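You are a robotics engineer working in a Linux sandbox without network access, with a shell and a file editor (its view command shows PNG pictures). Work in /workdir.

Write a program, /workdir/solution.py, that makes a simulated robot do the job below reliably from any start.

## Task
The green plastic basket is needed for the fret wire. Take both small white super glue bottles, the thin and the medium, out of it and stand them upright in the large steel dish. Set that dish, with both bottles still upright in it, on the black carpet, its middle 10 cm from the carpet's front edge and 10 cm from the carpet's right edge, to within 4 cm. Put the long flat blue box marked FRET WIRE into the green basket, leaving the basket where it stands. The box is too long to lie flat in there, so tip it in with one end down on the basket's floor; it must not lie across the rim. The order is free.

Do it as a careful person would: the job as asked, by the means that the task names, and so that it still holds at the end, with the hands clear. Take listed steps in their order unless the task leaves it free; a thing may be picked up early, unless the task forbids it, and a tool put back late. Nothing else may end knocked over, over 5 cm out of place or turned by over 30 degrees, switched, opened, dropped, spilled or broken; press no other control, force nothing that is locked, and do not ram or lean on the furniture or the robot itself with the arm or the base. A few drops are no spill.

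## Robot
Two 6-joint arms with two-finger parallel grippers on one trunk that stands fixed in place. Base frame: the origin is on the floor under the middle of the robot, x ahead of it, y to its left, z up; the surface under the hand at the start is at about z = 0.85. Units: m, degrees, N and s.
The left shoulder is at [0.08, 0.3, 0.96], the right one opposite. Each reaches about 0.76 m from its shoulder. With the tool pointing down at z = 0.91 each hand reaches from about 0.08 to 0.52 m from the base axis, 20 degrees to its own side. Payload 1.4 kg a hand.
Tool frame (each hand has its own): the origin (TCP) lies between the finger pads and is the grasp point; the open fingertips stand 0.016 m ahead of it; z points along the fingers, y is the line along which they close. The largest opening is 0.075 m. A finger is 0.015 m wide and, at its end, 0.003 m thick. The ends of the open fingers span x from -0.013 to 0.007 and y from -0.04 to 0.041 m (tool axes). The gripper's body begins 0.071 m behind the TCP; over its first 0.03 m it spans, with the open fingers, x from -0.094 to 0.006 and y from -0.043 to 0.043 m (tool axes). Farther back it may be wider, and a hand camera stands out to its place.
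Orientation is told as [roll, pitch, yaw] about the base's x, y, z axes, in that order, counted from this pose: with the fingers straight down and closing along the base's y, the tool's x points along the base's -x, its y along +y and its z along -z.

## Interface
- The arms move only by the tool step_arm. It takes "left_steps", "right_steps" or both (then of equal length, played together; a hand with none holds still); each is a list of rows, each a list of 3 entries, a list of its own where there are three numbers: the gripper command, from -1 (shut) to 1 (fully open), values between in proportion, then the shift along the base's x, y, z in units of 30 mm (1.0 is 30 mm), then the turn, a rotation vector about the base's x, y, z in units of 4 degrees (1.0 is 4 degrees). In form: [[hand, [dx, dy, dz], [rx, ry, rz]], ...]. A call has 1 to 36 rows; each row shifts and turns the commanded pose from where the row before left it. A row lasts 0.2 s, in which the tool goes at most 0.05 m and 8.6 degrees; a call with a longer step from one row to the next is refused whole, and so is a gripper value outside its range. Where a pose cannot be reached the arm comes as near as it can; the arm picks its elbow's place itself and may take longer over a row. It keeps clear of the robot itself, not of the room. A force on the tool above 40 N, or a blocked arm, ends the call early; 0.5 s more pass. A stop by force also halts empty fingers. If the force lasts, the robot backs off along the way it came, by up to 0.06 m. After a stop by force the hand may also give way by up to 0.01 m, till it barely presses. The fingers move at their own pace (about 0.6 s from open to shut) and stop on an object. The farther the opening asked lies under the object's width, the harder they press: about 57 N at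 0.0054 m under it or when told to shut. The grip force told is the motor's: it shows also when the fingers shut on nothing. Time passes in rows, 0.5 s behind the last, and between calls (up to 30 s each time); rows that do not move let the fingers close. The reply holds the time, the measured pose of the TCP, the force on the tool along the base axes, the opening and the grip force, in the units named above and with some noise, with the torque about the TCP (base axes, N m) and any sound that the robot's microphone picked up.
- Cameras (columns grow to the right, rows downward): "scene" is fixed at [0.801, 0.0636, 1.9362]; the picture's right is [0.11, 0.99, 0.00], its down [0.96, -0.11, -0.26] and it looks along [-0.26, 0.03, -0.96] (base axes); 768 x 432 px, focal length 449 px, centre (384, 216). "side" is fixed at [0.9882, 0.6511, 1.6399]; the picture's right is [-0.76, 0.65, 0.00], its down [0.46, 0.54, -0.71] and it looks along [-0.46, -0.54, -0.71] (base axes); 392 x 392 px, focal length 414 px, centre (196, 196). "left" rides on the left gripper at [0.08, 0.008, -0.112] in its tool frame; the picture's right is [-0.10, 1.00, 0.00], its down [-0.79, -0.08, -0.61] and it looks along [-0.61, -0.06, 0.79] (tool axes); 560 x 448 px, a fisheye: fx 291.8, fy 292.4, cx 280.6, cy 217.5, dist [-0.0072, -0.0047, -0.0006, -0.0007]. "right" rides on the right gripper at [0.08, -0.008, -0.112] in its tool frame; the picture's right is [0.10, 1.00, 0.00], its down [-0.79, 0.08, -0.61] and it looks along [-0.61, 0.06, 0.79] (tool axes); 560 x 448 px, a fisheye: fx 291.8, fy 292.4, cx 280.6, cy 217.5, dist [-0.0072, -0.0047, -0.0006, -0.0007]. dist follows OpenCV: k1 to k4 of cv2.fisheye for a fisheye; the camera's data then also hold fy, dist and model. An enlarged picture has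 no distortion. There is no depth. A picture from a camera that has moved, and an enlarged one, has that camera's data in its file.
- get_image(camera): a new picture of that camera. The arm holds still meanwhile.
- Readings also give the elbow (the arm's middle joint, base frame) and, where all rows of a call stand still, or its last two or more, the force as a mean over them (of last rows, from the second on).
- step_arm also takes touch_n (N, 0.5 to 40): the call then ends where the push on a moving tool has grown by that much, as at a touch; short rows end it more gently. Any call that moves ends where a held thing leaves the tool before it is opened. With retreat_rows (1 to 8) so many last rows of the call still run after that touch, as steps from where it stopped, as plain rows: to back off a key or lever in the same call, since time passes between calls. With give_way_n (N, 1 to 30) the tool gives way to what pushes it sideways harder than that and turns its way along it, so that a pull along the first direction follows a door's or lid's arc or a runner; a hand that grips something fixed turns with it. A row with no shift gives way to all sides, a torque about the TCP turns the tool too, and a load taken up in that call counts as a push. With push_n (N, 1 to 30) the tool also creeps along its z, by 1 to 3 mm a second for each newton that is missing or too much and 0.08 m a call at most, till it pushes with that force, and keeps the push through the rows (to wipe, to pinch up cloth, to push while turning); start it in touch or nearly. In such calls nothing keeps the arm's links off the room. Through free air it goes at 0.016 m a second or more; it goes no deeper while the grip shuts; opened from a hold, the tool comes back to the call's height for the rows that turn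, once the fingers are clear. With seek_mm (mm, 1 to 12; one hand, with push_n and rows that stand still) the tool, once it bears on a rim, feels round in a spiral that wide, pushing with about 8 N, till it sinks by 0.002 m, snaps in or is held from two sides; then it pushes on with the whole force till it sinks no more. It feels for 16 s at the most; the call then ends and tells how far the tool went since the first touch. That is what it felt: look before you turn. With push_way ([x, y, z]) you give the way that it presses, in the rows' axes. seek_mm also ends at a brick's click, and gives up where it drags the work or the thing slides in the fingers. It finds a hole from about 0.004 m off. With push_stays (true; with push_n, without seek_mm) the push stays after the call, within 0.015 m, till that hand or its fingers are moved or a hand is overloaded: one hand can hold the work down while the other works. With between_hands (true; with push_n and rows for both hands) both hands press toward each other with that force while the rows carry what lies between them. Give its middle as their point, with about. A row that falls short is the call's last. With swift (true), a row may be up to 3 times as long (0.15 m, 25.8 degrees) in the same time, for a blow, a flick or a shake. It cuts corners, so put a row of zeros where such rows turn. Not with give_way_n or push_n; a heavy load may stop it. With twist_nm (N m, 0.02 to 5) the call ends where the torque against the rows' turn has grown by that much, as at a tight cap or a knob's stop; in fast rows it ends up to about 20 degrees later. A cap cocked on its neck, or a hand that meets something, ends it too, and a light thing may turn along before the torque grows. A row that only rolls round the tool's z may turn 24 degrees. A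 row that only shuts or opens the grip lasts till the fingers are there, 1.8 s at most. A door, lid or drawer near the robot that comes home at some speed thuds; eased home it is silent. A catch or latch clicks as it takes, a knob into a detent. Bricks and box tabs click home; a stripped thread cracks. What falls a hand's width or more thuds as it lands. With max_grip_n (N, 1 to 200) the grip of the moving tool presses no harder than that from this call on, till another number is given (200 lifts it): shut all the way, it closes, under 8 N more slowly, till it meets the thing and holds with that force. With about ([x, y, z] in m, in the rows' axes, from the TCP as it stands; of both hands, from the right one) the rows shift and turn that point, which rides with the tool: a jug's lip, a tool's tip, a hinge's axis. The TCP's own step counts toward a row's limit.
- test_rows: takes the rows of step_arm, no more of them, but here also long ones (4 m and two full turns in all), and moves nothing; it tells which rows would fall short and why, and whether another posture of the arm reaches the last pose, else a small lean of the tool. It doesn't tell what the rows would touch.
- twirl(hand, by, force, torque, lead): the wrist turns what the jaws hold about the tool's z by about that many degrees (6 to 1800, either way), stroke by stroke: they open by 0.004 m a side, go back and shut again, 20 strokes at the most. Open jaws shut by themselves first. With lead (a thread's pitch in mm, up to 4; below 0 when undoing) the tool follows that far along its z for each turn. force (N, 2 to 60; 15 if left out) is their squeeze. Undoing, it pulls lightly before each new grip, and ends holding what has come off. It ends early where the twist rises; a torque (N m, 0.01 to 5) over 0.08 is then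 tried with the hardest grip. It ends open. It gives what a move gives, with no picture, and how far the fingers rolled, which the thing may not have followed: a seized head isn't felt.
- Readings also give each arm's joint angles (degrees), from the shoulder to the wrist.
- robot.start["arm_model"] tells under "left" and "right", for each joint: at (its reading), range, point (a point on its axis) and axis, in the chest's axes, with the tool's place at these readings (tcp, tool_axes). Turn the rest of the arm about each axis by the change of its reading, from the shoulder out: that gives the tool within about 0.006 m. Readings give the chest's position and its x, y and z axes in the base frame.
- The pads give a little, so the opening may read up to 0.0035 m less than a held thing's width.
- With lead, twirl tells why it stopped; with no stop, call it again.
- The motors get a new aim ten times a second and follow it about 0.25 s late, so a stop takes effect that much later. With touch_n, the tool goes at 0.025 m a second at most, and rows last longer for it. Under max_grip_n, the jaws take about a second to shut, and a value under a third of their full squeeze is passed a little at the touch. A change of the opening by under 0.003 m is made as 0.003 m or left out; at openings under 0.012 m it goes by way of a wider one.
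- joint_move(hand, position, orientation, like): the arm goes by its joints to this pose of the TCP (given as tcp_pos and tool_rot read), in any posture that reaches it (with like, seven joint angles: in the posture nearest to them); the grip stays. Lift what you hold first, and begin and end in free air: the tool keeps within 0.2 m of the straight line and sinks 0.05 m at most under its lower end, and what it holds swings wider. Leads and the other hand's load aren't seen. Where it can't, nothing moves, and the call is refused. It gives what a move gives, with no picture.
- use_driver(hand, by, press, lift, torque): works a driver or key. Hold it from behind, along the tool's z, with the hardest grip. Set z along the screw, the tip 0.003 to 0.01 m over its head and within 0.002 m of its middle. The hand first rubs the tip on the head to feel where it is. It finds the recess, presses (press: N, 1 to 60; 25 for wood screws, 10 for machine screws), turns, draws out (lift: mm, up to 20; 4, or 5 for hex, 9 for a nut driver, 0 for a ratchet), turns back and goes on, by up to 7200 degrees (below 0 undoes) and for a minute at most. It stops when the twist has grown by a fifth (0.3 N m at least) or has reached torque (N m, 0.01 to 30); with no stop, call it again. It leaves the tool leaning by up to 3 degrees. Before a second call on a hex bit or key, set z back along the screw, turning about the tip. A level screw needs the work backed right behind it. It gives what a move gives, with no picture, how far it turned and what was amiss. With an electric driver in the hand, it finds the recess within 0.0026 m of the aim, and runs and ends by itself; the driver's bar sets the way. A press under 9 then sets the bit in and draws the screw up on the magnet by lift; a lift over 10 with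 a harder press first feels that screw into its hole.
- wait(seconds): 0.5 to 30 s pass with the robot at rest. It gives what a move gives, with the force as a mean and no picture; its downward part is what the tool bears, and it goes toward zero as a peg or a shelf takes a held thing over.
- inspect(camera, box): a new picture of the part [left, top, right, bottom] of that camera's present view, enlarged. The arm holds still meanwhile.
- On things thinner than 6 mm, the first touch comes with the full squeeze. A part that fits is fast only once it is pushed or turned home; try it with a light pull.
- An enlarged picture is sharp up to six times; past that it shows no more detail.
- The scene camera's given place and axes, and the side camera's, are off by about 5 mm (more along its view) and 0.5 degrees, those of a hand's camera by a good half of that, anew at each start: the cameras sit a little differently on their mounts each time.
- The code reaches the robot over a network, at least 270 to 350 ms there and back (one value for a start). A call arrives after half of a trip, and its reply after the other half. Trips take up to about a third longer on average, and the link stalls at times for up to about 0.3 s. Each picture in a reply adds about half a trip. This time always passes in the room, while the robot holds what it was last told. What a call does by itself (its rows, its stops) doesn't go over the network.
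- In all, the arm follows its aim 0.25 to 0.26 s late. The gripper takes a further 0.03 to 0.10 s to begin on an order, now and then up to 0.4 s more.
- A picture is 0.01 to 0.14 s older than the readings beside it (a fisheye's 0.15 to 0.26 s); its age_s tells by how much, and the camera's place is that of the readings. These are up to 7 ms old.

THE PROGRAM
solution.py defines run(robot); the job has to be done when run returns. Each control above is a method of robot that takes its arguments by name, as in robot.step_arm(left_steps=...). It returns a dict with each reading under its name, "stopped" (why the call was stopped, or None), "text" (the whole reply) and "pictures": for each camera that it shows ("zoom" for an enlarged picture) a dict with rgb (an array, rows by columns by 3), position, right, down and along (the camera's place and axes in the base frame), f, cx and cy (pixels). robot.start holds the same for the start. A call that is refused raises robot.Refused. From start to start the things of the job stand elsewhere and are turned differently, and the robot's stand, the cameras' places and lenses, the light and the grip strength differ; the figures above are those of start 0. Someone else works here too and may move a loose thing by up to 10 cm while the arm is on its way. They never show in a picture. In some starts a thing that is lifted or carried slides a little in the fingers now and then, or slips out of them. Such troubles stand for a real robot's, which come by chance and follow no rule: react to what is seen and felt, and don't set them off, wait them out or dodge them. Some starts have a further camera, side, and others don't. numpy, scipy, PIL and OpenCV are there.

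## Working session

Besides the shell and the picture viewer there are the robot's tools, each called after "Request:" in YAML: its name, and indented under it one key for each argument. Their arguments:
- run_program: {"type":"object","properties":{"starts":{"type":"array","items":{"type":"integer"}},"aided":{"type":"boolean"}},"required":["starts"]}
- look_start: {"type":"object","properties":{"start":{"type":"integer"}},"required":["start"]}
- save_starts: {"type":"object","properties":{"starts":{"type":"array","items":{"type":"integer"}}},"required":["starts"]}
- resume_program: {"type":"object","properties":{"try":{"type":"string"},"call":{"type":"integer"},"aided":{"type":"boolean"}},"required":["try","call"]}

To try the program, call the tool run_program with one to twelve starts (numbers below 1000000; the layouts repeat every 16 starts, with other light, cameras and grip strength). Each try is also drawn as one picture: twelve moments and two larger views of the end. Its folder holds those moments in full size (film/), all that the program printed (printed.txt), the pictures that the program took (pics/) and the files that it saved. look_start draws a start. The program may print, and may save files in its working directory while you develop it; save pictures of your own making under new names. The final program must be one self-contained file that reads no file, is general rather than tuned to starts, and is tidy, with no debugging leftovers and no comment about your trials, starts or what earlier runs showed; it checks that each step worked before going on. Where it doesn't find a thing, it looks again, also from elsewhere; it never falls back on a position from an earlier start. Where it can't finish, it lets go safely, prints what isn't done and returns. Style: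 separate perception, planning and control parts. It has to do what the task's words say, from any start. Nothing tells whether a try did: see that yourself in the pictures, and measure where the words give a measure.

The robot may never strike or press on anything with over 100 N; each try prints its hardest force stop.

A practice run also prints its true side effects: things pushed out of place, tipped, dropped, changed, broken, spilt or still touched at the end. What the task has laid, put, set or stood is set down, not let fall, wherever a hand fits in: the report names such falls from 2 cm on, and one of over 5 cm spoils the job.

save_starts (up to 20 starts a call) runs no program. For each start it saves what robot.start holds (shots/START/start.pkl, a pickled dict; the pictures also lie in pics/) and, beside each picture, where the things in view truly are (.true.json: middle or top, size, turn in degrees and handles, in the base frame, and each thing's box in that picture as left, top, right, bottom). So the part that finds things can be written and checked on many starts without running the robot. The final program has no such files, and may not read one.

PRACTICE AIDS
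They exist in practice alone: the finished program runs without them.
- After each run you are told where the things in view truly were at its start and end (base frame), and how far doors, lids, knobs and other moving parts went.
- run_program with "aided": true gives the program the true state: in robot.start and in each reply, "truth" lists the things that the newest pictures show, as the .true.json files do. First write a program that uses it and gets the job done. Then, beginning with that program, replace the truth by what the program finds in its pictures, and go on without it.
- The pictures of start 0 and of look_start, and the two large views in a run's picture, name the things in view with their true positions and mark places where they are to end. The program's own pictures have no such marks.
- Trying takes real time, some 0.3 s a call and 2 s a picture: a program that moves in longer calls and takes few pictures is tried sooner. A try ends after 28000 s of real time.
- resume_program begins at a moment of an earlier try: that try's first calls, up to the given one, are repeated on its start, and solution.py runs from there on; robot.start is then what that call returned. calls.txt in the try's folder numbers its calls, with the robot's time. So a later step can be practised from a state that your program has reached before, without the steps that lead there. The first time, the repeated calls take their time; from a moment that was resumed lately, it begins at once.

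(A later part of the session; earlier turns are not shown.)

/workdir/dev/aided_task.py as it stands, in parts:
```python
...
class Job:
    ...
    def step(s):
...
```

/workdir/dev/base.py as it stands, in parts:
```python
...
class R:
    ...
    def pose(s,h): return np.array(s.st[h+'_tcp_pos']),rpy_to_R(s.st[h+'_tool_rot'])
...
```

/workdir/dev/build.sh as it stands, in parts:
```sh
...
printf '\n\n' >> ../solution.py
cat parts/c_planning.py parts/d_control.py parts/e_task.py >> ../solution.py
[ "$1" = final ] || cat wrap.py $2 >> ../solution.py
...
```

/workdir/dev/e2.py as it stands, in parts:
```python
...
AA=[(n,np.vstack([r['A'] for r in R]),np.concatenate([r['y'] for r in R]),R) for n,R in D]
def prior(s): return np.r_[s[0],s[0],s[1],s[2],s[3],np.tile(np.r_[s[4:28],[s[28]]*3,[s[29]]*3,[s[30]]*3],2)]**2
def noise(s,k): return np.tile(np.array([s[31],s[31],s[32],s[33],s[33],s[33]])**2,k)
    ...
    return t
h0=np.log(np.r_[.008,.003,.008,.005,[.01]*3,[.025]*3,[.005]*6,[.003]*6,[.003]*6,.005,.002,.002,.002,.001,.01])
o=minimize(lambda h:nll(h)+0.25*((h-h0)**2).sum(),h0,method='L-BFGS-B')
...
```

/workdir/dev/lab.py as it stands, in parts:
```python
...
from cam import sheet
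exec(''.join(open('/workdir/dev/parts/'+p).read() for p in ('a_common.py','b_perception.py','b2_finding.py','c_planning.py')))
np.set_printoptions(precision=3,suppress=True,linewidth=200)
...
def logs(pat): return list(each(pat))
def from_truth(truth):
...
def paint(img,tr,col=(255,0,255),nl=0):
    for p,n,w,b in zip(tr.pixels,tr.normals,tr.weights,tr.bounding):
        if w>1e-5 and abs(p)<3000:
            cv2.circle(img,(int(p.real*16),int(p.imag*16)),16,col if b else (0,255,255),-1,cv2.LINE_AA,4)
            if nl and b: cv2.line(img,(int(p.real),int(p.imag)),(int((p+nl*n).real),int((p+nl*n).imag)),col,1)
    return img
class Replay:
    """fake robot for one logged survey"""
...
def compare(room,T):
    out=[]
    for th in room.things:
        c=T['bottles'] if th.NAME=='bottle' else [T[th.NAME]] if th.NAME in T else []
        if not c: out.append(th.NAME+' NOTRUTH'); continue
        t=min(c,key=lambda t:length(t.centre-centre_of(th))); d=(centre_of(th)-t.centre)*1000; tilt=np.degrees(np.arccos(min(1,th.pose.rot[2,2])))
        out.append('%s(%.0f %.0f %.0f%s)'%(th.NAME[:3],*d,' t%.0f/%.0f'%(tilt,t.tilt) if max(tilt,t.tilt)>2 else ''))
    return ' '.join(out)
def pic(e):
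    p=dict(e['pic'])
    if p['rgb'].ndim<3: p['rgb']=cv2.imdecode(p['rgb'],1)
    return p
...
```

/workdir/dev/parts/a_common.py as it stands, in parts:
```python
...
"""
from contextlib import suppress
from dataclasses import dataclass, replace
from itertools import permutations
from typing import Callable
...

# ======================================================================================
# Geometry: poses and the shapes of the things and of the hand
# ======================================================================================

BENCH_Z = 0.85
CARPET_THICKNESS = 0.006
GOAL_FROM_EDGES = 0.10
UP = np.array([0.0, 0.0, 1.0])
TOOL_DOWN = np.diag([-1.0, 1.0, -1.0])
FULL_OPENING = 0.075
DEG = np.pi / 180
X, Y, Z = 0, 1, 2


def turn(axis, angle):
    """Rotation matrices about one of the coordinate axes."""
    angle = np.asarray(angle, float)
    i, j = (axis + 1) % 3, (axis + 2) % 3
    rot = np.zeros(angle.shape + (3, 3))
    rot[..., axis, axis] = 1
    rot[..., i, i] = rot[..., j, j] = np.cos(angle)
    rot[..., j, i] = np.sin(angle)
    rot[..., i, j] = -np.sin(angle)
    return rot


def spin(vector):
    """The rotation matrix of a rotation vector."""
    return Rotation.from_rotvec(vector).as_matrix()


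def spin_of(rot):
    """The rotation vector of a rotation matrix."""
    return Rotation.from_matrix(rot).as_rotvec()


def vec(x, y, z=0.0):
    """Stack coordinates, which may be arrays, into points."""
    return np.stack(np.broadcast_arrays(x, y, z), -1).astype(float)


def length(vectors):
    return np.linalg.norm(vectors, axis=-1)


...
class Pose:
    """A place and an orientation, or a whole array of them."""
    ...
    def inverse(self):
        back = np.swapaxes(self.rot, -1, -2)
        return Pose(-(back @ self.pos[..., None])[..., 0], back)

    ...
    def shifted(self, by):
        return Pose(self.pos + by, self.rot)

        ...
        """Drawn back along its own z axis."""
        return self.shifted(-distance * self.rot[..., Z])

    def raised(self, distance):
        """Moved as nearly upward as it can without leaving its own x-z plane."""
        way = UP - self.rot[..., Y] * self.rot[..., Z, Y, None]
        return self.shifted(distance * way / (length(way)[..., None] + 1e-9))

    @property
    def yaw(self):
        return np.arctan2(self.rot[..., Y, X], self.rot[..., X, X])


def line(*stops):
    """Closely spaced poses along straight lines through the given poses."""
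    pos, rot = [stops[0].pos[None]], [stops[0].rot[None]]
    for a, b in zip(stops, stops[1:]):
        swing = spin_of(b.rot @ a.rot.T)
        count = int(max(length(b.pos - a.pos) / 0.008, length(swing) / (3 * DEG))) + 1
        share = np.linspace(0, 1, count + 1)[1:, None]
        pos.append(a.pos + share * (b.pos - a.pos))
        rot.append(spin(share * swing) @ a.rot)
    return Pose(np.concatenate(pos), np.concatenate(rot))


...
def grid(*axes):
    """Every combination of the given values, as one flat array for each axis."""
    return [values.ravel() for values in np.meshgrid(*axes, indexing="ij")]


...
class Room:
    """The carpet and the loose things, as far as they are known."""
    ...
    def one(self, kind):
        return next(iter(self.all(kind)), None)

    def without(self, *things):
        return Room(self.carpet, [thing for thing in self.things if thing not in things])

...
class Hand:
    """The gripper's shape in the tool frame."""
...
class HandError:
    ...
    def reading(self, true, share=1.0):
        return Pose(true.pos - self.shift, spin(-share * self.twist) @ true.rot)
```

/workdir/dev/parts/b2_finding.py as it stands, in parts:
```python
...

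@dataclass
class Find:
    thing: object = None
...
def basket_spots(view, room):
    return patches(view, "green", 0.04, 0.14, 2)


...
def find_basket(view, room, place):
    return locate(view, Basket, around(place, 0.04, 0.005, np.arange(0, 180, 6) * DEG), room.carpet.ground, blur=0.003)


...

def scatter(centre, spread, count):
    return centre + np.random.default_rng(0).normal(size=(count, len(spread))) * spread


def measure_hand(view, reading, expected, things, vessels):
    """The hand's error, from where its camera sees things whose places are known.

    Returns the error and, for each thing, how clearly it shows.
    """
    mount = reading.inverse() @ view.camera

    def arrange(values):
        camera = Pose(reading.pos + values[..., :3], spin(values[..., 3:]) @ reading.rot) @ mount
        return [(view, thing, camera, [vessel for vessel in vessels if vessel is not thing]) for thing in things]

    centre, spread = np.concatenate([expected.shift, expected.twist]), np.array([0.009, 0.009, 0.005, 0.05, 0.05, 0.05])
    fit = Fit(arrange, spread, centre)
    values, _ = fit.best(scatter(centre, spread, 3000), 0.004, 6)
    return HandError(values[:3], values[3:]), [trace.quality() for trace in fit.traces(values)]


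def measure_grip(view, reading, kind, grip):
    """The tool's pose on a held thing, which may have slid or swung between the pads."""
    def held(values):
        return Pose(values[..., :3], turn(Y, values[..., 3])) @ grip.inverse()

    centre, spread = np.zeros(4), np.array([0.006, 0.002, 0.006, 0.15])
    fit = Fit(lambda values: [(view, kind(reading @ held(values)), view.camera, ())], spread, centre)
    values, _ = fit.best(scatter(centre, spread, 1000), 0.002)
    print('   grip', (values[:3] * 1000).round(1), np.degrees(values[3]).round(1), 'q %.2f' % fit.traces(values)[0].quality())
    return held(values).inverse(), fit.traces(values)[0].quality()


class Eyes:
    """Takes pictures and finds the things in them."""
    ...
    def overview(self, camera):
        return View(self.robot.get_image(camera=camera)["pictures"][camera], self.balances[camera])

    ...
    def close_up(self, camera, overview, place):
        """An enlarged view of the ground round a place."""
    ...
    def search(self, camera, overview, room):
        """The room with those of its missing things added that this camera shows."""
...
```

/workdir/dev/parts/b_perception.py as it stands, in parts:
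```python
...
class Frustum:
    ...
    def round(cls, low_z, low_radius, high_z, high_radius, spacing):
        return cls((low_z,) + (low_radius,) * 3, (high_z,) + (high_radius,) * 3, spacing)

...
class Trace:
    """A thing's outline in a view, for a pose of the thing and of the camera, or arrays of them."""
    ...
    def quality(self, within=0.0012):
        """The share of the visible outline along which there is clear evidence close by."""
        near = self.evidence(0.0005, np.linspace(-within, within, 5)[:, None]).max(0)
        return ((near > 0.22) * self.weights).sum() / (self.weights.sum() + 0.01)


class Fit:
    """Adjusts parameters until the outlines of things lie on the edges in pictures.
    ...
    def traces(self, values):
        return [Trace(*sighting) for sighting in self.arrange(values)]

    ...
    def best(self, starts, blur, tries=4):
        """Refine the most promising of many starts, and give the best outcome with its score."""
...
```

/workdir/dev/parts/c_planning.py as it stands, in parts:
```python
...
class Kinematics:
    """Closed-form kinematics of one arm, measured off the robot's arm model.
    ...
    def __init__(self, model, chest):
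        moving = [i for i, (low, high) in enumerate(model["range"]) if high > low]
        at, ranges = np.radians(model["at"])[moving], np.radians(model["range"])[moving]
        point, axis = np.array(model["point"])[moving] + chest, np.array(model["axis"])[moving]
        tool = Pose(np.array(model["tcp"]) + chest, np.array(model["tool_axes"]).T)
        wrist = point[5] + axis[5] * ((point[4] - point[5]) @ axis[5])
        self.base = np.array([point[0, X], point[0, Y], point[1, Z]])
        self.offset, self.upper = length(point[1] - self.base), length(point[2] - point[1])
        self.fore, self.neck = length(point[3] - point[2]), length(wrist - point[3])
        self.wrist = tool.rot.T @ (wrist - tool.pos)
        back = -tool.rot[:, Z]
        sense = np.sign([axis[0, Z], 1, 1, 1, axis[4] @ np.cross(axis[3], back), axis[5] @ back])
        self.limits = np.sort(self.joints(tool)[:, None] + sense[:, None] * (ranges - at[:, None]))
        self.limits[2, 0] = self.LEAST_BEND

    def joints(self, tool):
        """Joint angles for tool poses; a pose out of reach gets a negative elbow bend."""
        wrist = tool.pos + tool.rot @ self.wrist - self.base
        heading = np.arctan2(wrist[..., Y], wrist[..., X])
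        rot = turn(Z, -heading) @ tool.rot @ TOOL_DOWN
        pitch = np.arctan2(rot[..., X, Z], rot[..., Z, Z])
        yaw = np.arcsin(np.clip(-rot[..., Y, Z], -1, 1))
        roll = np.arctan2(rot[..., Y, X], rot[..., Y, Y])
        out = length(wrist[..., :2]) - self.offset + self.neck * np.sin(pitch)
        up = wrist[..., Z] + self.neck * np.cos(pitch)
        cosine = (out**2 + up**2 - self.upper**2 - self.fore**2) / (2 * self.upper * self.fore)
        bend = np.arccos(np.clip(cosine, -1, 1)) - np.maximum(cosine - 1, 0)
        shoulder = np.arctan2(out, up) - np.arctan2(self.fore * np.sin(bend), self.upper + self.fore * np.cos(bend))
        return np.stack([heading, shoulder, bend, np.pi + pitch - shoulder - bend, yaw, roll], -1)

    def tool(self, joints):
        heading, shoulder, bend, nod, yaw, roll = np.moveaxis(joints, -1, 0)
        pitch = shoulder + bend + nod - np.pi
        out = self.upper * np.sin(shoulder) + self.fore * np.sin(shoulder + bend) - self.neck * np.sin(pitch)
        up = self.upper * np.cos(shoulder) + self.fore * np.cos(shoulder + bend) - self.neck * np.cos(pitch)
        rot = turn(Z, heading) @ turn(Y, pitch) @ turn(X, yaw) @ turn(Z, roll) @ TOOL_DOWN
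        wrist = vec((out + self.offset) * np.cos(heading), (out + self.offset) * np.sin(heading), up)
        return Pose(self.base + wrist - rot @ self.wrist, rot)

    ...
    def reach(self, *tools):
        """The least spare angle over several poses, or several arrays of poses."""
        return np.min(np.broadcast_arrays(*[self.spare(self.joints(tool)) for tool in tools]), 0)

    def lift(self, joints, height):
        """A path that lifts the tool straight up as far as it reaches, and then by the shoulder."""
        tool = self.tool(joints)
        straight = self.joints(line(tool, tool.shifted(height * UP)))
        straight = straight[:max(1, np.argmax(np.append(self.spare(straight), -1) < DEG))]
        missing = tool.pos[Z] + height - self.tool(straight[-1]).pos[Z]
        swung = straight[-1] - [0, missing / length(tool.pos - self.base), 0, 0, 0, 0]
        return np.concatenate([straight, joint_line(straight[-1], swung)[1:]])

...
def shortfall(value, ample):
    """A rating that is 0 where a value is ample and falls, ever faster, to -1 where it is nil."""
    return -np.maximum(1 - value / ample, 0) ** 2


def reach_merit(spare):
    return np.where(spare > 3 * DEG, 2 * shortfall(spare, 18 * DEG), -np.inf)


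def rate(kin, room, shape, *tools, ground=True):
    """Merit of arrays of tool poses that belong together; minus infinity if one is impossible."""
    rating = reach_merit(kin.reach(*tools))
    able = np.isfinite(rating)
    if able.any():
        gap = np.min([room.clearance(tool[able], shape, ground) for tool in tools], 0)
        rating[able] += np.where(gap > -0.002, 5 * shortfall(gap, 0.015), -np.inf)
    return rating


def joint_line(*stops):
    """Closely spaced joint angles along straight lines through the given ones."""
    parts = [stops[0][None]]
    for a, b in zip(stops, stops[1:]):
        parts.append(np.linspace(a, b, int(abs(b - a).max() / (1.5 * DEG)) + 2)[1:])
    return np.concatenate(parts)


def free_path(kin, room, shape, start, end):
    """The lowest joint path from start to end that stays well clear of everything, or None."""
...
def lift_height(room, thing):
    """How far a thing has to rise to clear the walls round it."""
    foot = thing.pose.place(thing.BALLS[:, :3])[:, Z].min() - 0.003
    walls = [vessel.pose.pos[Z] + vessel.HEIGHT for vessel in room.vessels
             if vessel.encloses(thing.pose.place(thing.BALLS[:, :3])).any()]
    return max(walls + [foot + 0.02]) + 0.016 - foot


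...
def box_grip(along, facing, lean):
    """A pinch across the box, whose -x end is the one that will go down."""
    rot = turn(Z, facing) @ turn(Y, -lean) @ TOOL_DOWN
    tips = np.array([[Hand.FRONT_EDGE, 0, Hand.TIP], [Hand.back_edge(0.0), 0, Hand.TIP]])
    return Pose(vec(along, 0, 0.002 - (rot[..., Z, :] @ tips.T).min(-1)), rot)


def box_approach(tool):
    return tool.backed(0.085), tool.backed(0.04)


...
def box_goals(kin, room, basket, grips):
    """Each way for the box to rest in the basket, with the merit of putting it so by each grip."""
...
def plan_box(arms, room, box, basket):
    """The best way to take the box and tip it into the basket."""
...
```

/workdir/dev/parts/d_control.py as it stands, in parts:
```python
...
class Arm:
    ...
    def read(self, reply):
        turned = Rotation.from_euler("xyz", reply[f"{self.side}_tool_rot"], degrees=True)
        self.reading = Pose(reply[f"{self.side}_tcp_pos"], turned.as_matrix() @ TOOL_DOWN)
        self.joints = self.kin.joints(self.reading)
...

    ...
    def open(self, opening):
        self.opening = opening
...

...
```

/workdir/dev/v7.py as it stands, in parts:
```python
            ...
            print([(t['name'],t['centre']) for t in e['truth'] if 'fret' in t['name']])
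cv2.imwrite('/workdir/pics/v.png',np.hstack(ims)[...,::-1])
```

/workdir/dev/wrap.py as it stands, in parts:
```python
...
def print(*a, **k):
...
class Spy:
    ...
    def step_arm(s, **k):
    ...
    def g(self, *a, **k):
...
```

```bash
cd /workdir && cat > dev/e5.py <<'E'
src=open('/workdir/dev/e2.py').read(); exec(src[:src.index('h0=np.log')])
def ev(s,label):
    res=[];first=[]
    for n,A,y,R in AA:
        S=(A*prior(s))@A.T+np.diag(noise(s,len(R))); last={}
        for i,r in enumerate(R):
            k=6*i; G=np.linalg.solve(S[:k,:k],S[:k,k:k+6]).T if i else np.zeros((6,0)); v=y[k:k+6]-G@y[:k]; C=S[k:k+6,k:k+6]-G@S[:k,k:k+6]
            (res if r['side'] in last else first).append((length(v[:2])*1000,abs(v[2])*1000,np.degrees(length(v[3:])),np.sqrt(v[:3]@np.linalg.solve(C[:3,:3],v[:3])),np.sqrt(C[0,0])*1000)); last[r['side']]=1
    print(label,np.percentile(res,[50,90,100],axis=0).T.round(1).tolist(),'first',np.percentile(first,[50,100],axis=0).T.round(1).tolist())
def mk(scale=0,roll=0,tool=0,base=.005,nz=(.004,.003,.025),mount=0):
    s=np.full(34,1e-9); s[:4]=[.015,.003,1e-9,scale+1e-9]; s[4:10]=np.radians([.7,.3,.3,2.5,2.8,2.5]); s[21]=roll+1e-9; s[28]=mount+1e-9; s[29]=tool+1e-9; s[30]=base; s[31:]=nz; return s
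ev(mk(),'const'); ev(mk(nz=(.003,.003,.04)),'const2'); ev(mk(scale=.016),'scale'); ev(mk(roll=.12),'roll'); ev(mk(tool=.004),'tool'); ev(mk(roll=.12,tool=.004,nz=(.003,.003,.018)),'roll+tool'); ev(mk(.016,.12,.004,nz=(.003,.003,.018)),'all')
E
python3 dev/e5.py; cat dev/t5.py; cat dev/t8.py
```

```text
const [[4.6, 9.4, 22.0], [2.1, 4.3, 6.8], [1.4, 3.2, 6.0], [1.2, 2.3, 4.4], [5.0, 6.4, 7.3]] first [[16.8, 45.7], [2.9, 15.1], [5.6, 22.3], [1.4, 2.5], [19.0, 19.6]]
const2 [[4.4, 9.5, 21.8], [2.1, 4.4, 6.3], [1.7, 3.5, 4.8], [1.3, 2.7, 5.4], [4.0, 5.5, 7.1]] first [[17.4, 45.7], [2.9, 15.2], [5.6, 22.3], [1.4, 2.6], [18.8, 19.4]]
scale [[4.3, 9.7, 21.6], [2.1, 4.3, 6.9], [1.4, 3.2, 6.0], [1.0, 2.3, 4.1], [5.0, 6.4, 7.3]] first [[16.4, 45.7], [2.9, 15.1], [5.6, 22.3], [1.3, 2.5], [19.0, 19.6]]
roll [[4.6, 9.6, 22.2], [2.1, 4.2, 6.6], [1.4, 3.2, 5.0], [1.2, 2.2, 4.4], [5.0, 6.4, 7.3]] first [[16.9, 45.7], [2.8, 15.1], [5.6, 22.3], [1.4, 2.5], [19.1, 19.6]]
tool [[3.9, 9.1, 17.1], [1.9, 4.4, 7.7], [1.4, 3.2, 6.0], [1.0, 1.8, 2.7], [5.6, 8.7, 9.6]] first [[17.1, 45.7], [2.8, 15.0], [5.6, 22.3], [1.3, 2.4], [19.4, 20.0]]
roll+tool [[3.3, 10.6, 18.0], [1.7, 4.3, 8.0], [1.3, 3.2, 4.7], [1.1, 2.0, 3.1], [4.6, 7.9, 8.8]] first [[17.9, 45.7], [2.8, 15.0], [5.6, 22.3], [1.4, 2.4], [19.3, 19.8]]
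all [[3.4, 9.2, 17.9], [1.8, 4.3, 8.1], [1.2, 3.2, 4.7], [1.0, 2.0, 3.0], [4.6, 7.9, 8.8]] first [[16.9, 45.7], [2.8, 15.0], [5.6, 22.3], [1.3, 2.4], [19.4, 19.8]]
import sys,json,pickle,time; sys.path.insert(0,'..')
import solution; from solution import *
from lab import from_truth as ft
for n in map(int,sys.argv[1:]):
    st=pickle.load(open(f'../shots/{n}/start.pkl','rb')); T=ft(json.load(open(f'../shots/{n}/pics/000_scene.true.json'))['things'])
    class Rb: start=st
    j=Job(Rb); t0=time.time(); cv=lambda t:globals()[type(t).__name__](Pose(t.pose.pos,t.pose.rot))
    j.room=Room(cv(T['carpet']),[cv(t) for t in [T['basket'],T['dish'],T['box'],*T['bottles']]]); c=j.room.carpet
    p=vec(*grid(np.arange(0.3,0.75,0.025),np.arange(-0.45,0.45,0.025))); p[:,2]=c.ground(p); k=c.pose.pos
    j.bare=p[(abs(c.depth(p))>0.072)&(p[:,0]>k[0]-0.26+0.075)&(p[:,1]>k[1]-0.52+0.075)]
    solution.print=builtins.print; print=builtins.print; print('== start',n)
    while j.undone():
        s=j.choose()
        if not s: print('STUCK'); break
        th,plan=s; mv=plan.goal@plan.start.inverse(); moved=j.room.group(th) if isinstance(th,Dish) else [th]
        j.stagings+=isinstance(th,Dish)
        j.room=j.room.without(*moved).plus(*[type(t)(plan.goal if t is th else mv@t.pose) for t in moved])
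import sys,json,pickle,time; sys.path.insert(0,'..')
import solution; from solution import *
from lab import from_truth as ft
f=solution.plan_dish
def g(arms,room,dish,load,places,bonus,caution,tries=8):
    r=f(arms,room,dish,load,places,bonus,caution,tries)
    print('  ',dish.xy,'->',places[0][:2],'bonus %.2f'%bonus[0],None if r is None else '%s %.2f top %.3f'%(r.side,r.merit,r.route.pos[:,2].max())); return r
solution.plan_dish=g
for n in map(int,sys.argv[1:]):
    st=pickle.load(open(f'../shots/{n}/start.pkl','rb')); T=ft(json.load(open(f'../shots/{n}/pics/000_scene.true.json'))['things'])
    class Rb: start=st
    j=Job(Rb); t0=time.time(); cv=lambda t:globals()[type(t).__name__](Pose(t.pose.pos,t.pose.rot))
    j.room=Room(cv(T['carpet']),[cv(t) for t in [T['basket'],T['dish'],T['box'],*T['bottles']]]); c=j.room.carpet
    p=vec(*grid(np.arange(0.3,0.75,0.025),np.arange(-0.45,0.45,0.025))); p[:,2]=c.ground(p); k=c.pose.pos
    j.bare=p[(abs(c.depth(p))>0.072)&(p[:,0]>k[0]-0.26+0.075)&(p[:,1]>k[1]-0.52+0.075)]
    print('== start',n,T['box'].xy,np.degrees(T['box'].pose.yaw)); j.choose()
```

```bash
cd /workdir && awk '$1>=56 && $1<=76' runs/010_start42/steps.txt | sed 's/# thin[^|]*| /# /; s/| steel.*//' | cut -c1-200; echo; grep -n 'lower_onto\|open<set\|carry_box' runs/010_start42/steps.txt | tail -n 16 | sed 's/#.*fret/# fret/' | cut -c1-220
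```

```text
56 r glide<settle<take 2 t136 [ 0.454 -0.108  0.901] w0.0428 F [-5. -2.  2.]  # mediu [0.452, -0.124, 0.883] y-90 t0 
57 r shut<take<move 2 t138 [ 0.453 -0.107  0.901] w0.0272 F [-2. -0.  5.]  # mediu [0.453, -0.125, 0.884] y-93 t7 
58 r lift<move 7 t140 [ 0.447 -0.11   0.973] w0.0272 F [-10.  -3.  -5.]  # mediu [0.446, -0.127, 0.955] y-92 t5 
59 r travel<carry_bottle<move 16 t144 [0.399 0.046 0.989] w0.0272 F [1. 1. 2.]  # mediu [0.394, 0.027, 0.967] y-130 t8 
61 r glide<carry_bottle<move 6 t147 [0.41  0.054 0.956] w0.0272 F [-0.  1.  0.]  # mediu [0.404, 0.036, 0.934] y-129 t7 
63 r glide<settle<lower_onto 5 t150 [0.413 0.056 0.924] w0.0272 F [1. 0. 2.]  # mediu [0.407, 0.038, 0.902] y-128 t7 
64 r lower_onto<set_down<move 3 t151 [0.412 0.056 0.919] w0.0272 F [1. 2. 1.]  # mediu [0.407, 0.037, 0.897] y-128 t7 
65 r lower_onto<set_down<move 3 t152 [0.413 0.056 0.917] w0.0272 F [4. 4. 3.]  # mediu [0.407, 0.038, 0.894] y-128 t7 
66 r lower_onto<set_down<move 3 t154 [0.416 0.059 0.916] w0.0272 F [2. 4. 5.]  # mediu [0.41, 0.039, 0.894] y-127 t9 
67 r lower_onto<set_down<move 3 t156 [0.417 0.061 0.916] w0.0264 F [2. 3. 6.]  # mediu [0.411, 0.04, 0.894] y-126 t10 
68 r lower_onto<set_down<move 3 t157 [0.419 0.064 0.916] w0.0264 F [5. 4. 6.]  # mediu [0.413, 0.042, 0.895] y-125 t13 
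69 r lower_onto<set_down<move 4 t159 [0.419 0.065 0.918] w0.0264 F [4. 4. 1.]  # mediu [0.413, 0.042, 0.895] y-125 t13 
71 r open<set_down<move 1 t161 [0.419 0.065 0.917] w0.0364 F [-2. -2. -2.]  # mediu [0.412, 0.038, 0.894] y-125 t5 
72 r open<set_down<move 1 t162 [0.419 0.065 0.918] w0.0424 F [-3. -2. -3.]  # mediu [0.412, 0.037, 0.894] y-125 t5 
73 r glide<set_down<move 12 t165 [0.404 0.05  1.019] w0.0424 F [ 1.  0. -1.]  # mediu [0.41, 0.036, 0.893] y-125 t0 
74 r travel<park<survey 31 t172 [ 0.122 -0.652  0.985] w0.0424 F [ 1. -4.  1.]  # mediu [0.41, 0.036, 0.893] y-125 t0 

127:167 l lower_onto<take<move 3 t362 [0.538 0.111 0.875] w0.0744 F [ 3. -1.  4.]  # fret  [0.536, 0.145, 0.857] y6 t0 | used  [0.452, -0.094, 0.885] y-90 t0
128:168 l lower_onto<take<move 3 t364 [0.538 0.111 0.875] w0.0744 F [ 8. -2.  7.]  # fret  [0.536, 0.145, 0.857] y6 t0 | used  [0.452, -0.094, 0.885] y-90 t0
129:169 l lower_onto<take<move 3 t365 [0.538 0.11  0.874] w0.0744 F [4. 0. 8.]  # fret  [0.536, 0.145, 0.857] y6 t0 | used  [0.452, -0.094, 0.885] y-90 t0
130:170 l lower_onto<take<move 3 t366 [0.537 0.109 0.876] w0.0748 F [-4. -0. -2.]  # fret  [0.536, 0.145, 0.857] y6 t0 | used  [0.452, -0.094, 0.885] y-90 t0
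133:173 l travel<carry_box<move 18 t375 [ 0.449 -0.139  1.008] w0.0484 F [-0.  1. -1.]  # fret  [0.451, -0.12, 0.965] y0 t37 | used  [0.452, -0.094, 0.885] y-90 t0
134:176 l glide<settle<carry_box 4 t378 [ 0.451 -0.134  1.033] w0.0484 F [-6.  4. -3.]  # fret  [0.451, -0.117, 0.992] y-1 t36 | used  [0.452, -0.094, 0.885] y-90 t0
135:177 l glide<settle<carry_box 2 t379 [ 0.45  -0.135  1.033] w0.0484 F [-9.  6. -4.]  # fret  [0.452, -0.116, 0.991] y-1 t35 | used  [0.452, -0.094, 0.885] y-90 t0
136:178 l glide<settle<carry_box 2 t381 [ 0.452 -0.137  1.036] w0.0484 F [ 1. -1. -0.]  # fret  [0.454, -0.118, 0.994] y-1 t36 | used  [0.452, -0.094, 0.885] y-90 t0
137:180 l glide<settle<lower_onto 11 t384 [ 0.45  -0.137  0.962] w0.0484 F [1. 0. 1.]  # fret  [0.452, -0.117, 0.921] y-1 t35 | used  [0.452, -0.094, 0.885] y-90 t0
138:181 l lower_onto<set_down<move 4 t386 [ 0.451 -0.135  0.953] w0.0484 F [-1.  1.  1.]  # fret  [0.451, -0.116, 0.911] y-1 t35 | used  [0.452, -0.094, 0.885] y-90 t0
139:182 l lower_onto<set_down<move 3 t387 [ 0.452 -0.136  0.948] w0.0484 F [1. 0. 2.]  # fret  [0.452, -0.117, 0.907] y-1 t35 | used  [0.452, -0.094, 0.885] y-90 t0
140:183 l lower_onto<set_down<move 3 t389 [ 0.452 -0.137  0.948] w0.0484 F [ 1. -1.  2.]  # fret  [0.453, -0.118, 0.907] y-1 t36 | used  [0.452, -0.094, 0.885] y-90 t0
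141:184 l lower_onto<set_down<move 3 t390 [ 0.453 -0.137  0.948] w0.0484 F [1. 0. 2.]  # fret  [0.454, -0.119, 0.907] y-1 t36 | used  [0.452, -0.094, 0.885] y-90 t0
142:185 l lower_onto<set_down<move 3 t391 [ 0.453 -0.137  0.948] w0.0484 F [0. 0. 4.]  # fret  [0.454, -0.119, 0.907] y-1 t36 | used  [0.452, -0.094, 0.885] y-90 t0
143:186 l lower_onto<set_down<move 4 t393 [ 0.454 -0.138  0.95 ] w0.0484 F [ 7. -5. -0.]  # fret  [0.455, -0.119, 0.907] y-1 t36 | used  [0.452, -0.094, 0.885] y-90 t0
144:188 l open<set_down<move 1 t395 [ 0.454 -0.138  0.95 ] w0.0604 F [ 1. -1. -1.]  # fret  [0.455, -0.112, 0.901] y0 t31 | used  [0.452, -0.094, 0.885] y-90 t0
```

```bash
cd /workdir && cp -r dev/parts dev/parts_v9 && python3 - <<'E'
import re
def edit(p,*pairs):
    s=open(p).read()
    for a,b in pairs:
        assert s.count(a)==1,(p,a[:60],s.count(a))
        s=s.replace(a,b)
    open(p,'w').write(s)
P='dev/parts/'
s=open(P+'a_common.py').read(); s=s[:s.index('@dataclass\nclass HandError')]; open(P+'a_common.py','w').write(s)
edit(P+'a_common.py',
("from contextlib import suppress\n","from contextlib import suppress\nfrom copy import copy\n"),
('''    @property
    def yaw(self):''','''    def nudged(self, by):
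        """Shifted by the first three numbers, and turned about its own origin by the last three."""
        return Pose(self.pos + by[..., :3], spin(by[..., 3:]) @ self.rot)

    def nudge_to(self, other):
        return np.concatenate([other.pos - self.pos, spin_of(other.rot @ np.swapaxes(self.rot, -1, -2))], -1)

    @property
    def yaw(self):'''),
('''        swing = spin_of(b.rot @ a.rot.T)
        count = int(max(length(b.pos - a.pos) / 0.008, length(swing) / (3 * DEG))) + 1
        share = np.linspace(0, 1, count + 1)[1:, None]
        pos.append(a.pos + share * (b.pos - a.pos))
        rot.append(spin(share * swing) @ a.rot)
''','''        step = a.nudge_to(b)
        count = int(max(length(step[:3]) / 0.008, length(step[3:]) / (3 * DEG))) + 1
        between = a.nudged(np.linspace(0, 1, count + 1)[1:, None] * step)
        pos.append(between.pos)
        rot.append(between.rot)
'''))
s=open(P+'b2_finding.py').read()
s=re.sub(r"\n +print\(.*",'',s); open(P+'b2_finding.py','w').write(s)
s=open(P+'b2_finding.py').read()
a=s.index('def measure_hand'); b=s.index('def measure_grip')
s=s[:a]+'''def measure_hand(view, reading, expected, spread, things, vessels):
    """The tool's true pose, from where its camera sees things whose places are known.

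    Returns that pose and how clearly the first of the things shows.
    """
    mount = reading.inverse() @ view.camera

    def arrange(values):
        camera = expected.nudged(values) @ mount
        return [(view, thing, camera, [vessel for vessel in vessels if vessel is not thing]) for thing in things]

    fit = Fit(arrange, spread, np.zeros(6))
    values, _ = fit.best(scatter(spread, 4000), 0.004, 6)
    return expected.nudged(values), fit.traces(values)[0].quality()


'''+s[b:]
open(P+'b2_finding.py','w').write(s)
edit(P+'b2_finding.py',
('''def scatter(centre, spread, count):
    return centre + np.random''','''def scatter(spread, count):
    return np.random'''),
('''    centre, spread = np.zeros(4), np.array([0.006, 0.002, 0.006, 0.15])
    fit = Fit(lambda values: [(view, kind(reading @ held(values)), view.camera, ())], spread, centre)
    values, _ = fit.best(scatter(centre, spread, 1000), 0.002)
''','''    spread = np.array([0.01, 0.002, 0.006, 0.2])
    fit = Fit(lambda values: [(view, kind(reading @ held(values)), view.camera, ())], spread, np.zeros(4))
    values, _ = fit.best(scatter(spread, 2000), 0.002)
'''))
edit(P+'c_planning.py',
('''        self.wrist = tool.rot.T @ (wrist - tool.pos)
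''','''        self.wrist, self.zero = tool.rot.T @ (wrist - tool.pos), np.zeros(6)
        self.shunned = []
'''),
('''    def joints(self, tool):
        """Joint angles''','''    def adjusted(self, errors):
        """The same arm with twelve errors: a shift of its base, one of its tool and an offset in each joint."""
        other = copy(self)
        other.base, other.wrist, other.zero = self.base + errors[:3], self.wrist - errors[3:6], errors[6:]
        return other

    def joints(self, tool):
        """Joint angles'''),
("np.pi + pitch - shoulder - bend, yaw, roll], -1)\n",'''np.pi + pitch - shoulder - bend, yaw, roll], -1) - self.zero

    def nearest(self, tool):
        """The same within the joints' ranges; at a limit the orientation gives way before the place does."""
        for _ in range(6):
            joints = np.clip(self.joints(tool), *(self.limits + [DEG, -DEG]).T)
            tool = Pose(tool.pos, self.tool(joints).rot)
        return joints
'''),
("np.moveaxis(joints, -1, 0)","np.moveaxis(joints + self.zero, -1, 0)"),
('''    def lift(self, joints, height):''','''    def disliked(self, tool):
        """A penalty for poses near those at which this arm has failed before."""
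        apart = [length(self.joints(tool) - joints) for joints in self.shunned]
        return 2 * sum(shortfall(angle, 40 * DEG) for angle in apart)

    def lift(self, joints, height):'''),
('''    rating = reach_merit(kin.reach(*tools))
    able''','''    rating = reach_merit(kin.reach(*tools)) + kin.disliked(tools[0])
    able'''),
("np.where(gap > -0.002, 5 * shortfall(gap, 0.015), -np.inf)","np.where(gap > -0.007, 5 * shortfall(gap, 0.015) + 2000 * np.minimum(gap, 0), -np.inf)"),
)
open(P+'d_control.py','w').write('''# ======================================================================================
# Control: calibrating and moving the soft arms, gripping and setting down
# ======================================================================================

class Setback(Exception):
    """A step did not go as planned; the job looks again and plans anew."""


class Calibration:
    """A Kalman filter that learns, from the hand cameras, how the arms differ from their readings.

    An arm's twelve errors are the sum of a part that both arms share, as the scene camera is off,
    of the arm's own part, and of a passing part that holds for the present posture alone.
    """

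    SHARED = np.array([0.015, 0.015, 0.004] + [0.0] * 9)
    OWN = np.append([0.005] * 3 + [0.004] * 3, np.radians([0.7, 0.3, 0.3, 2.5, 2.8, 2.5]))
    PASSING = np.append([0.004, 0.004, 0.003] + [0.0] * 6, np.radians([1.2, 1.2, 1.8]))
    UNKNOWN = np.diag(np.concatenate([SHARED, OWN, OWN, PASSING]) ** 2)
    NOISE = np.diag(np.array([0.001] * 3 + [0.015] * 3) ** 2)

    def __init__(self):
        self.values, self.covariance = np.zeros(48), self.UNKNOWN

    @staticmethod
    def parts(side):
        return np.kron([1, side == "left", side == "right", 1], np.eye(12))

    def errors(self, side):
        return self.parts(side) @ self.values

    def slopes(self, arm):
        """How the tool's pose changes with each of the filter's values."""
        changed = [arm.nominal.adjusted(errors) for errors in self.errors(arm.side) + 1e-5 * np.eye(12)]
        return 1e5 * np.column_stack([arm.tool.nudge_to(kin.tool(arm.joints)) for kin in changed]) @ self.parts(arm.side)

    def spread(self, arm):
        """How uncertain the tool's pose is, along and about each axis."""
        slopes = self.slopes(arm)
        return np.sqrt(np.diag(slopes @ self.covariance @ slopes.T))

    def learn(self, arm, seen):
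        slopes = self.slopes(arm)
        gain = self.covariance @ slopes.T @ np.linalg.inv(slopes @ self.covariance @ slopes.T + self.NOISE)
        self.values = self.values + gain @ arm.tool.nudge_to(seen)
        self.covariance = self.covariance - gain @ slopes @ self.covariance

    def leave_posture(self):
        lasting = np.arange(48) < 36
        self.values = self.values * lasting
        self.covariance = self.covariance * np.outer(lasting, lasting) + self.UNKNOWN * ~lasting

    def doubt(self):
        self.covariance = self.covariance + 0.3 * self.UNKNOWN


class Arm:
    """One arm. Its joints trail their aim by a band of friction, so the aim is led by as much."""

    FRICTION_BAND = np.radians([0.22, 0.7, 0.35, 0.25, 0.33, 0.25])
    ROW_SECONDS, ROW_UNITS, MOST_ROWS = 0.2, np.array([0.03] * 3 + [4 * DEG] * 3), 36
    TURN_SPEED = 24 * DEG
    BORNE = 0.009

    def __init__(self, robot, side, calibration):
        self.robot, self.side, self.calibration = robot, side, calibration
        self.nominal = Kinematics(robot.start["arm_model"][side], np.array(robot.start["chest position"]))
        self.read(robot.start)
        self.opening = self.width
        self.aim = self.joints
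        self.lead = np.zeros(6)

    def read(self, reply):
        turned = Rotation.from_euler("xyz", reply[f"{self.side}_tool_rot"], degrees=True)
        self.reading = Pose(reply[f"{self.side}_tcp_pos"], turned.as_matrix() @ TOOL_DOWN)
        self.joints = self.nominal.joints(self.reading)
        self.width = reply[f"{self.side}_grip_width"]

    @property
    def kin(self):
        """The kinematics of the true arm, as far as its errors are known."""
        return self.nominal.adjusted(self.calibration.errors(self.side))

    @property
    def tool(self):
        return self.kin.tool(self.joints)

    @property
    def parked(self):
        return abs(self.joints - self.nominal.parked).max() < 5 * DEG

    def joints_for(self, tools):
        joints = self.kin.nearest(tools)
        miss = tools.nudge_to(self.kin.tool(joints))
        if length(miss[..., :3]).max() > 0.015 or length(miss[..., 3:]).max() > 12 * DEG:
            raise Setback(f"the {self.side} arm cannot reach the pose")
        return joints

    def send(self, steps, **options):
        command = float(np.clip(2 * self.opening / FULL_OPENING - 1, -1, 1))
        rows = [[command, row[:3], row[3:]] for row in (steps / self.ROW_UNITS).tolist()]
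        reply = self.robot.step_arm(**{f"{self.side}_steps": rows}, **options)
        self.read(reply)
        if reply["stopped"]:
            self.aim = self.joints + self.lead
            raise Setback(f"the {self.side} arm {reply['stopped']}")

    def follow(self, path, speed, pressing=False):
        """Run along a path of joint angles, starting and ending gently.

        While pressing on something, the arm's falling short is not taken for an error of aim.
        """
        def steps_along(joints):
            tools = self.nominal.tool(joints)
            return tools[:-1].nudge_to(tools[1:])

        steps = steps_along(path)
        seconds = np.maximum(length(steps[:, :3]) / speed, length(steps[:, 3:]) / self.TURN_SPEED)
        seconds = np.append(0, np.cumsum(seconds + 1e-6))
        share = np.linspace(0, 1, int(seconds[-1] / self.ROW_SECONDS) + 3)
        moments = seconds[-1] * (share - 0.4 * np.sin(2 * np.pi * share) / (2 * np.pi))
        wanted = np.column_stack([np.interp(moments, seconds, angles) for angles in path.T])
        aims, leads = [self.aim], [self.lead]
        for before, after in zip(wanted, wanted[1:]):
            leads.append(np.clip(leads[-1] + 4 * (after - before), -self.FRICTION_BAND, self.FRICTION_BAND))
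            aims.append(np.clip(after + leads[-1], *self.nominal.limits.T))
        steps = steps_along(np.array(aims))
        for first in range(0, len(steps), self.MOST_ROWS):
            last = min(first + self.MOST_ROWS, len(steps))
            self.aim, self.lead = aims[last], leads[last]
            self.send(steps[first:last])
        if not pressing:
            self.aim = self.aim + 0.5 * (self.joints + self.lead - self.aim)

    def trace(self, tools, speed):
        """Run through an array of tool poses."""
        self.follow(np.vstack([self.joints, self.joints_for(tools)[1:]]), speed)

    def glide(self, *stops, speed=0.05):
        """Go in straight lines through tool poses."""
        self.trace(line(self.tool, *stops), speed)

    def carry(self, tools):
        """Run through poses piece by piece, so that the sag under a load is made up for on the way."""
        for first in range(0, len(tools.pos) - 1, 6):
            self.trace(tools[first:first + 7], 0.05)

    def settle(self, target, speed=0.06):
        """Glide to a pose, and correct what the friction and the weight of a load leave over."""
        for _ in range(4):
            self.glide(target, speed=speed)
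            miss = length(self.tool.pos - target.pos)
            if miss < 0.0025:
                break
            if miss > 0.025 and self.opening > 0:
                raise Setback(f"the {self.side} arm is held back")

    def travel(self, room, end, load=None, speed=0.12):
        """Go through free air to a tool pose, or with None to the parking place; load is the balls of what is held."""
        self.calibration.leave_posture()
        shape = Hand.shape(max(self.width, self.opening))
        if load is not None:
            shape = np.vstack([shape, load])
        path = free_path(self.kin, room, shape, self.joints, self.nominal.parked if end is None else self.joints_for(end))
        if path is None:
            raise Setback(f"the {self.side} arm finds no clear way")
        self.follow(path, speed)

    def lift(self, height, speed=0.07):
        self.follow(self.kin.lift(self.joints, height), speed)

    def open(self, opening):
        self.opening = opening
        self.send(np.zeros((1, 6)))

    def shut(self, force):
        self.opening = 0.0
        self.send(np.zeros((2, 6)), max_grip_n=force)

    def holds(self):
        """Whether there is something between the shut fingers, once they have come to rest."""
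        if self.opening == 0:
            with suppress(Setback):
                self.send(np.zeros((5, 6)))
        return self.opening == 0 and self.width > 0.0015

    def feel_down(self, start, deepest, sag=0.0):
        """Go down from the pose start in small steps until something bears the hand.

        The arm then falls short of its aim: by its friction, and by the sag that a load had caused.
        """
        wanted = self.joints
        for depth in np.arange(0.008, deepest + sag, 0.004):
            below = start.shifted(-depth * UP)
            path = joint_line(wanted, self.joints_for(below))
            self.follow(path, 0.02, pressing=True)
            wanted = path[-1]
            if self.tool.pos[Z] - below.pos[Z] > self.BORNE + sag:
                eased = 0.7 * self.BORNE / (self.BORNE + sag)
                self.follow(joint_line(wanted, wanted + eased * (self.joints - wanted)), 0.02, pressing=True)
                self.aim = self.joints + self.lead
                return
        raise Setback(f"the {self.side} hand feels no ground")

    def lower_onto(self, target, sag=0.0):
        """Lower the tool to target and on, until something bears it."""
        above = target.shifted(0.014 * UP)
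        self.settle(above, speed=0.04)
        self.feel_down(above, 0.044, sag)


''')
E
python3 -c "import scipy,numpy,sys;print(scipy.__version__,numpy.__version__,sys.version)"; cat > dev/t9.py <<'E'
exec(open('/workdir/dev/lab.py').read())
st=pickle.load(open('/workdir/shots/12/start.pkl','rb'))
K={s:Kinematics(st['arm_model'][s],np.array(st['chest position'])) for s in ('left','right')}
print(np.degrees(K['left'].limits).T)
L=logs('009_start44')[0][1]
class Rb:
    start={'pictures':{}}
ey=Eyes(Rb); ey.balances=L[-1]['balances']
sv=[i for i,e in enumerate(L) if e['camera']=='scene' and e['tag']=='survey']
i=[k for k in sv if L[k]['call']>190][0]
ey.robot=Replay(None,pic(L[i]),[pic(e) for e in L[i:] if e['camera']=='zoom'])
T=from_truth(L[i]['truth']); t0=time.time()
room=ey.search('scene',ey.overview('scene'),Room(T['carpet'],[])); print(compare(room,T),time.time()-t0)
pickle.dump([(type(t).__name__,np.array(t.pose.pos),np.array(t.pose.rot)) for t in room.things],open('/workdir/dev/r44.pkl','wb'))
box,basket=room.one(Box),room.one(Basket); print(box.pose.pos,box.pose.rot,basket.pose.pos)
p=plan_box(K,room,box,basket); print(p and (p.side,p.merit))
along, facing, lean = grid(np.arange(-0.015, 0.061, 0.015), [0, np.pi], np.arange(-40, 51, 5) * DEG); grips = box_grip(along, facing, lean)
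for s,k in K.items():
    print(s,[round(g.max(),1) for _,g in box_goals(k,room.without(box),basket,grips)],[rate(k,room.without(box),Hand.shape(.075),t,*box_approach(t),t.shifted(lift_height(room,box)*UP),ground=False).max() for f in (0,np.pi) for t in [box.pose@Pose(rot=turn(Z,f))@grips]])
E
python3 dev/t9.py
```

```text
1.16.1 2.3.5 3.13.15 (main, Aug  5 2026, 12:25:43) [GCC 15.3.0]
[[-173.007  -88.003   12.     -74.255  -88.001 -118.   ]
 [ 147.993  117.997  161.255  101.745   87.999  118.   ]]
dis(-8 -1 -0) box(-13 -7 -37 t0/29) bot(-7 -1 0) bot(-7 -1 0) 3.634575605392456Traceback (most recent call last):
  File "/workdir/dev/t9.py", line 15, in <module>
    box,basket=room.one(Box),room.one(Basket); print(box.pose.pos,box.pose.rot,basket.pose.pos)
                                                                               ^^^^^^^^^^^
AttributeError: 'NoneType' object has no attribute 'pose'
```

```bash
cd /workdir && grep -A12 'TRUE down.*used  \[0.508' runs/009_start44/debug.txt | cut -c1-150 | head -14; cat > dev/t10.py <<'E'
src=open('/workdir/dev/t9.py').read(); exec(src[:src.index("room=ey.search")])
ov=ey.overview('scene'); room=Room(T['carpet'],[]); ims=[]
for pl in basket_spots(ov,room):
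    v=ey.close_up('scene',ov,pl); f=find_basket(v,room,pl); print(pl,f.quality,f.score,f.thing.pose.pos,np.degrees(f.thing.pose.yaw),T['basket'].pose.pos)
    ims.append(cv2.resize(paint(v.picture['rgb'].copy(),Trace(v,f.thing,v.camera)),(768,432)))
cv2.imwrite('/workdir/pics/v.png',np.hstack(ims)[...,::-1])
E
python3 dev/t10.py
```

```text
   TRUE down thin  [0.725, 0.211, 0.899] y168 t0 | mediu [0.74, 0.154, 0.899] y-135 t0 | steel [0.729, 0.177, 0.877] y-44 t0 | fret  [0.503, -0.04, 0.
    basket [ 0.5   -0.148] q 0.58 s 0.144
    dish [0.72  0.176] q 0.98 s 0.442
    box [0.496 0.012] q 0.85 s 0.193
    bottle find_standing_bottle q 0.92 s 0.086
    bottle find_standing_bottle q 0.89 s 0.075
    basket [ 0.504 -0.148] q 0.84 s 0.210
SURVEY call 201 dis[0.721 0.176] box[ 0.489 -0.021] bot[0.733 0.153] bot[0.718 0.21 ] bas[ 0.504 -0.144] goal [0.723 0.185]
   TRUE thin  [0.725, 0.211, 0.899] y168 t0 | mediu [0.74, 0.154, 0.899] y-135 t0 | steel [0.729, 0.177, 0.877] y-44 t0 | fret  [0.502, -0.014, 0.894]
Not done: the box tipped into the basket.
[[-173.007  -88.003   12.     -74.255  -88.001 -118.   ]
 [ 147.993  117.997  161.255  101.745   87.999  118.   ]]
[ 0.5   -0.148  0.85 ] 0.5774208664354745 0.14378172261894748 [ 0.503 -0.137  0.85 ] 90.90778843024685 [ 0.508 -0.141  0.85 ]
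```

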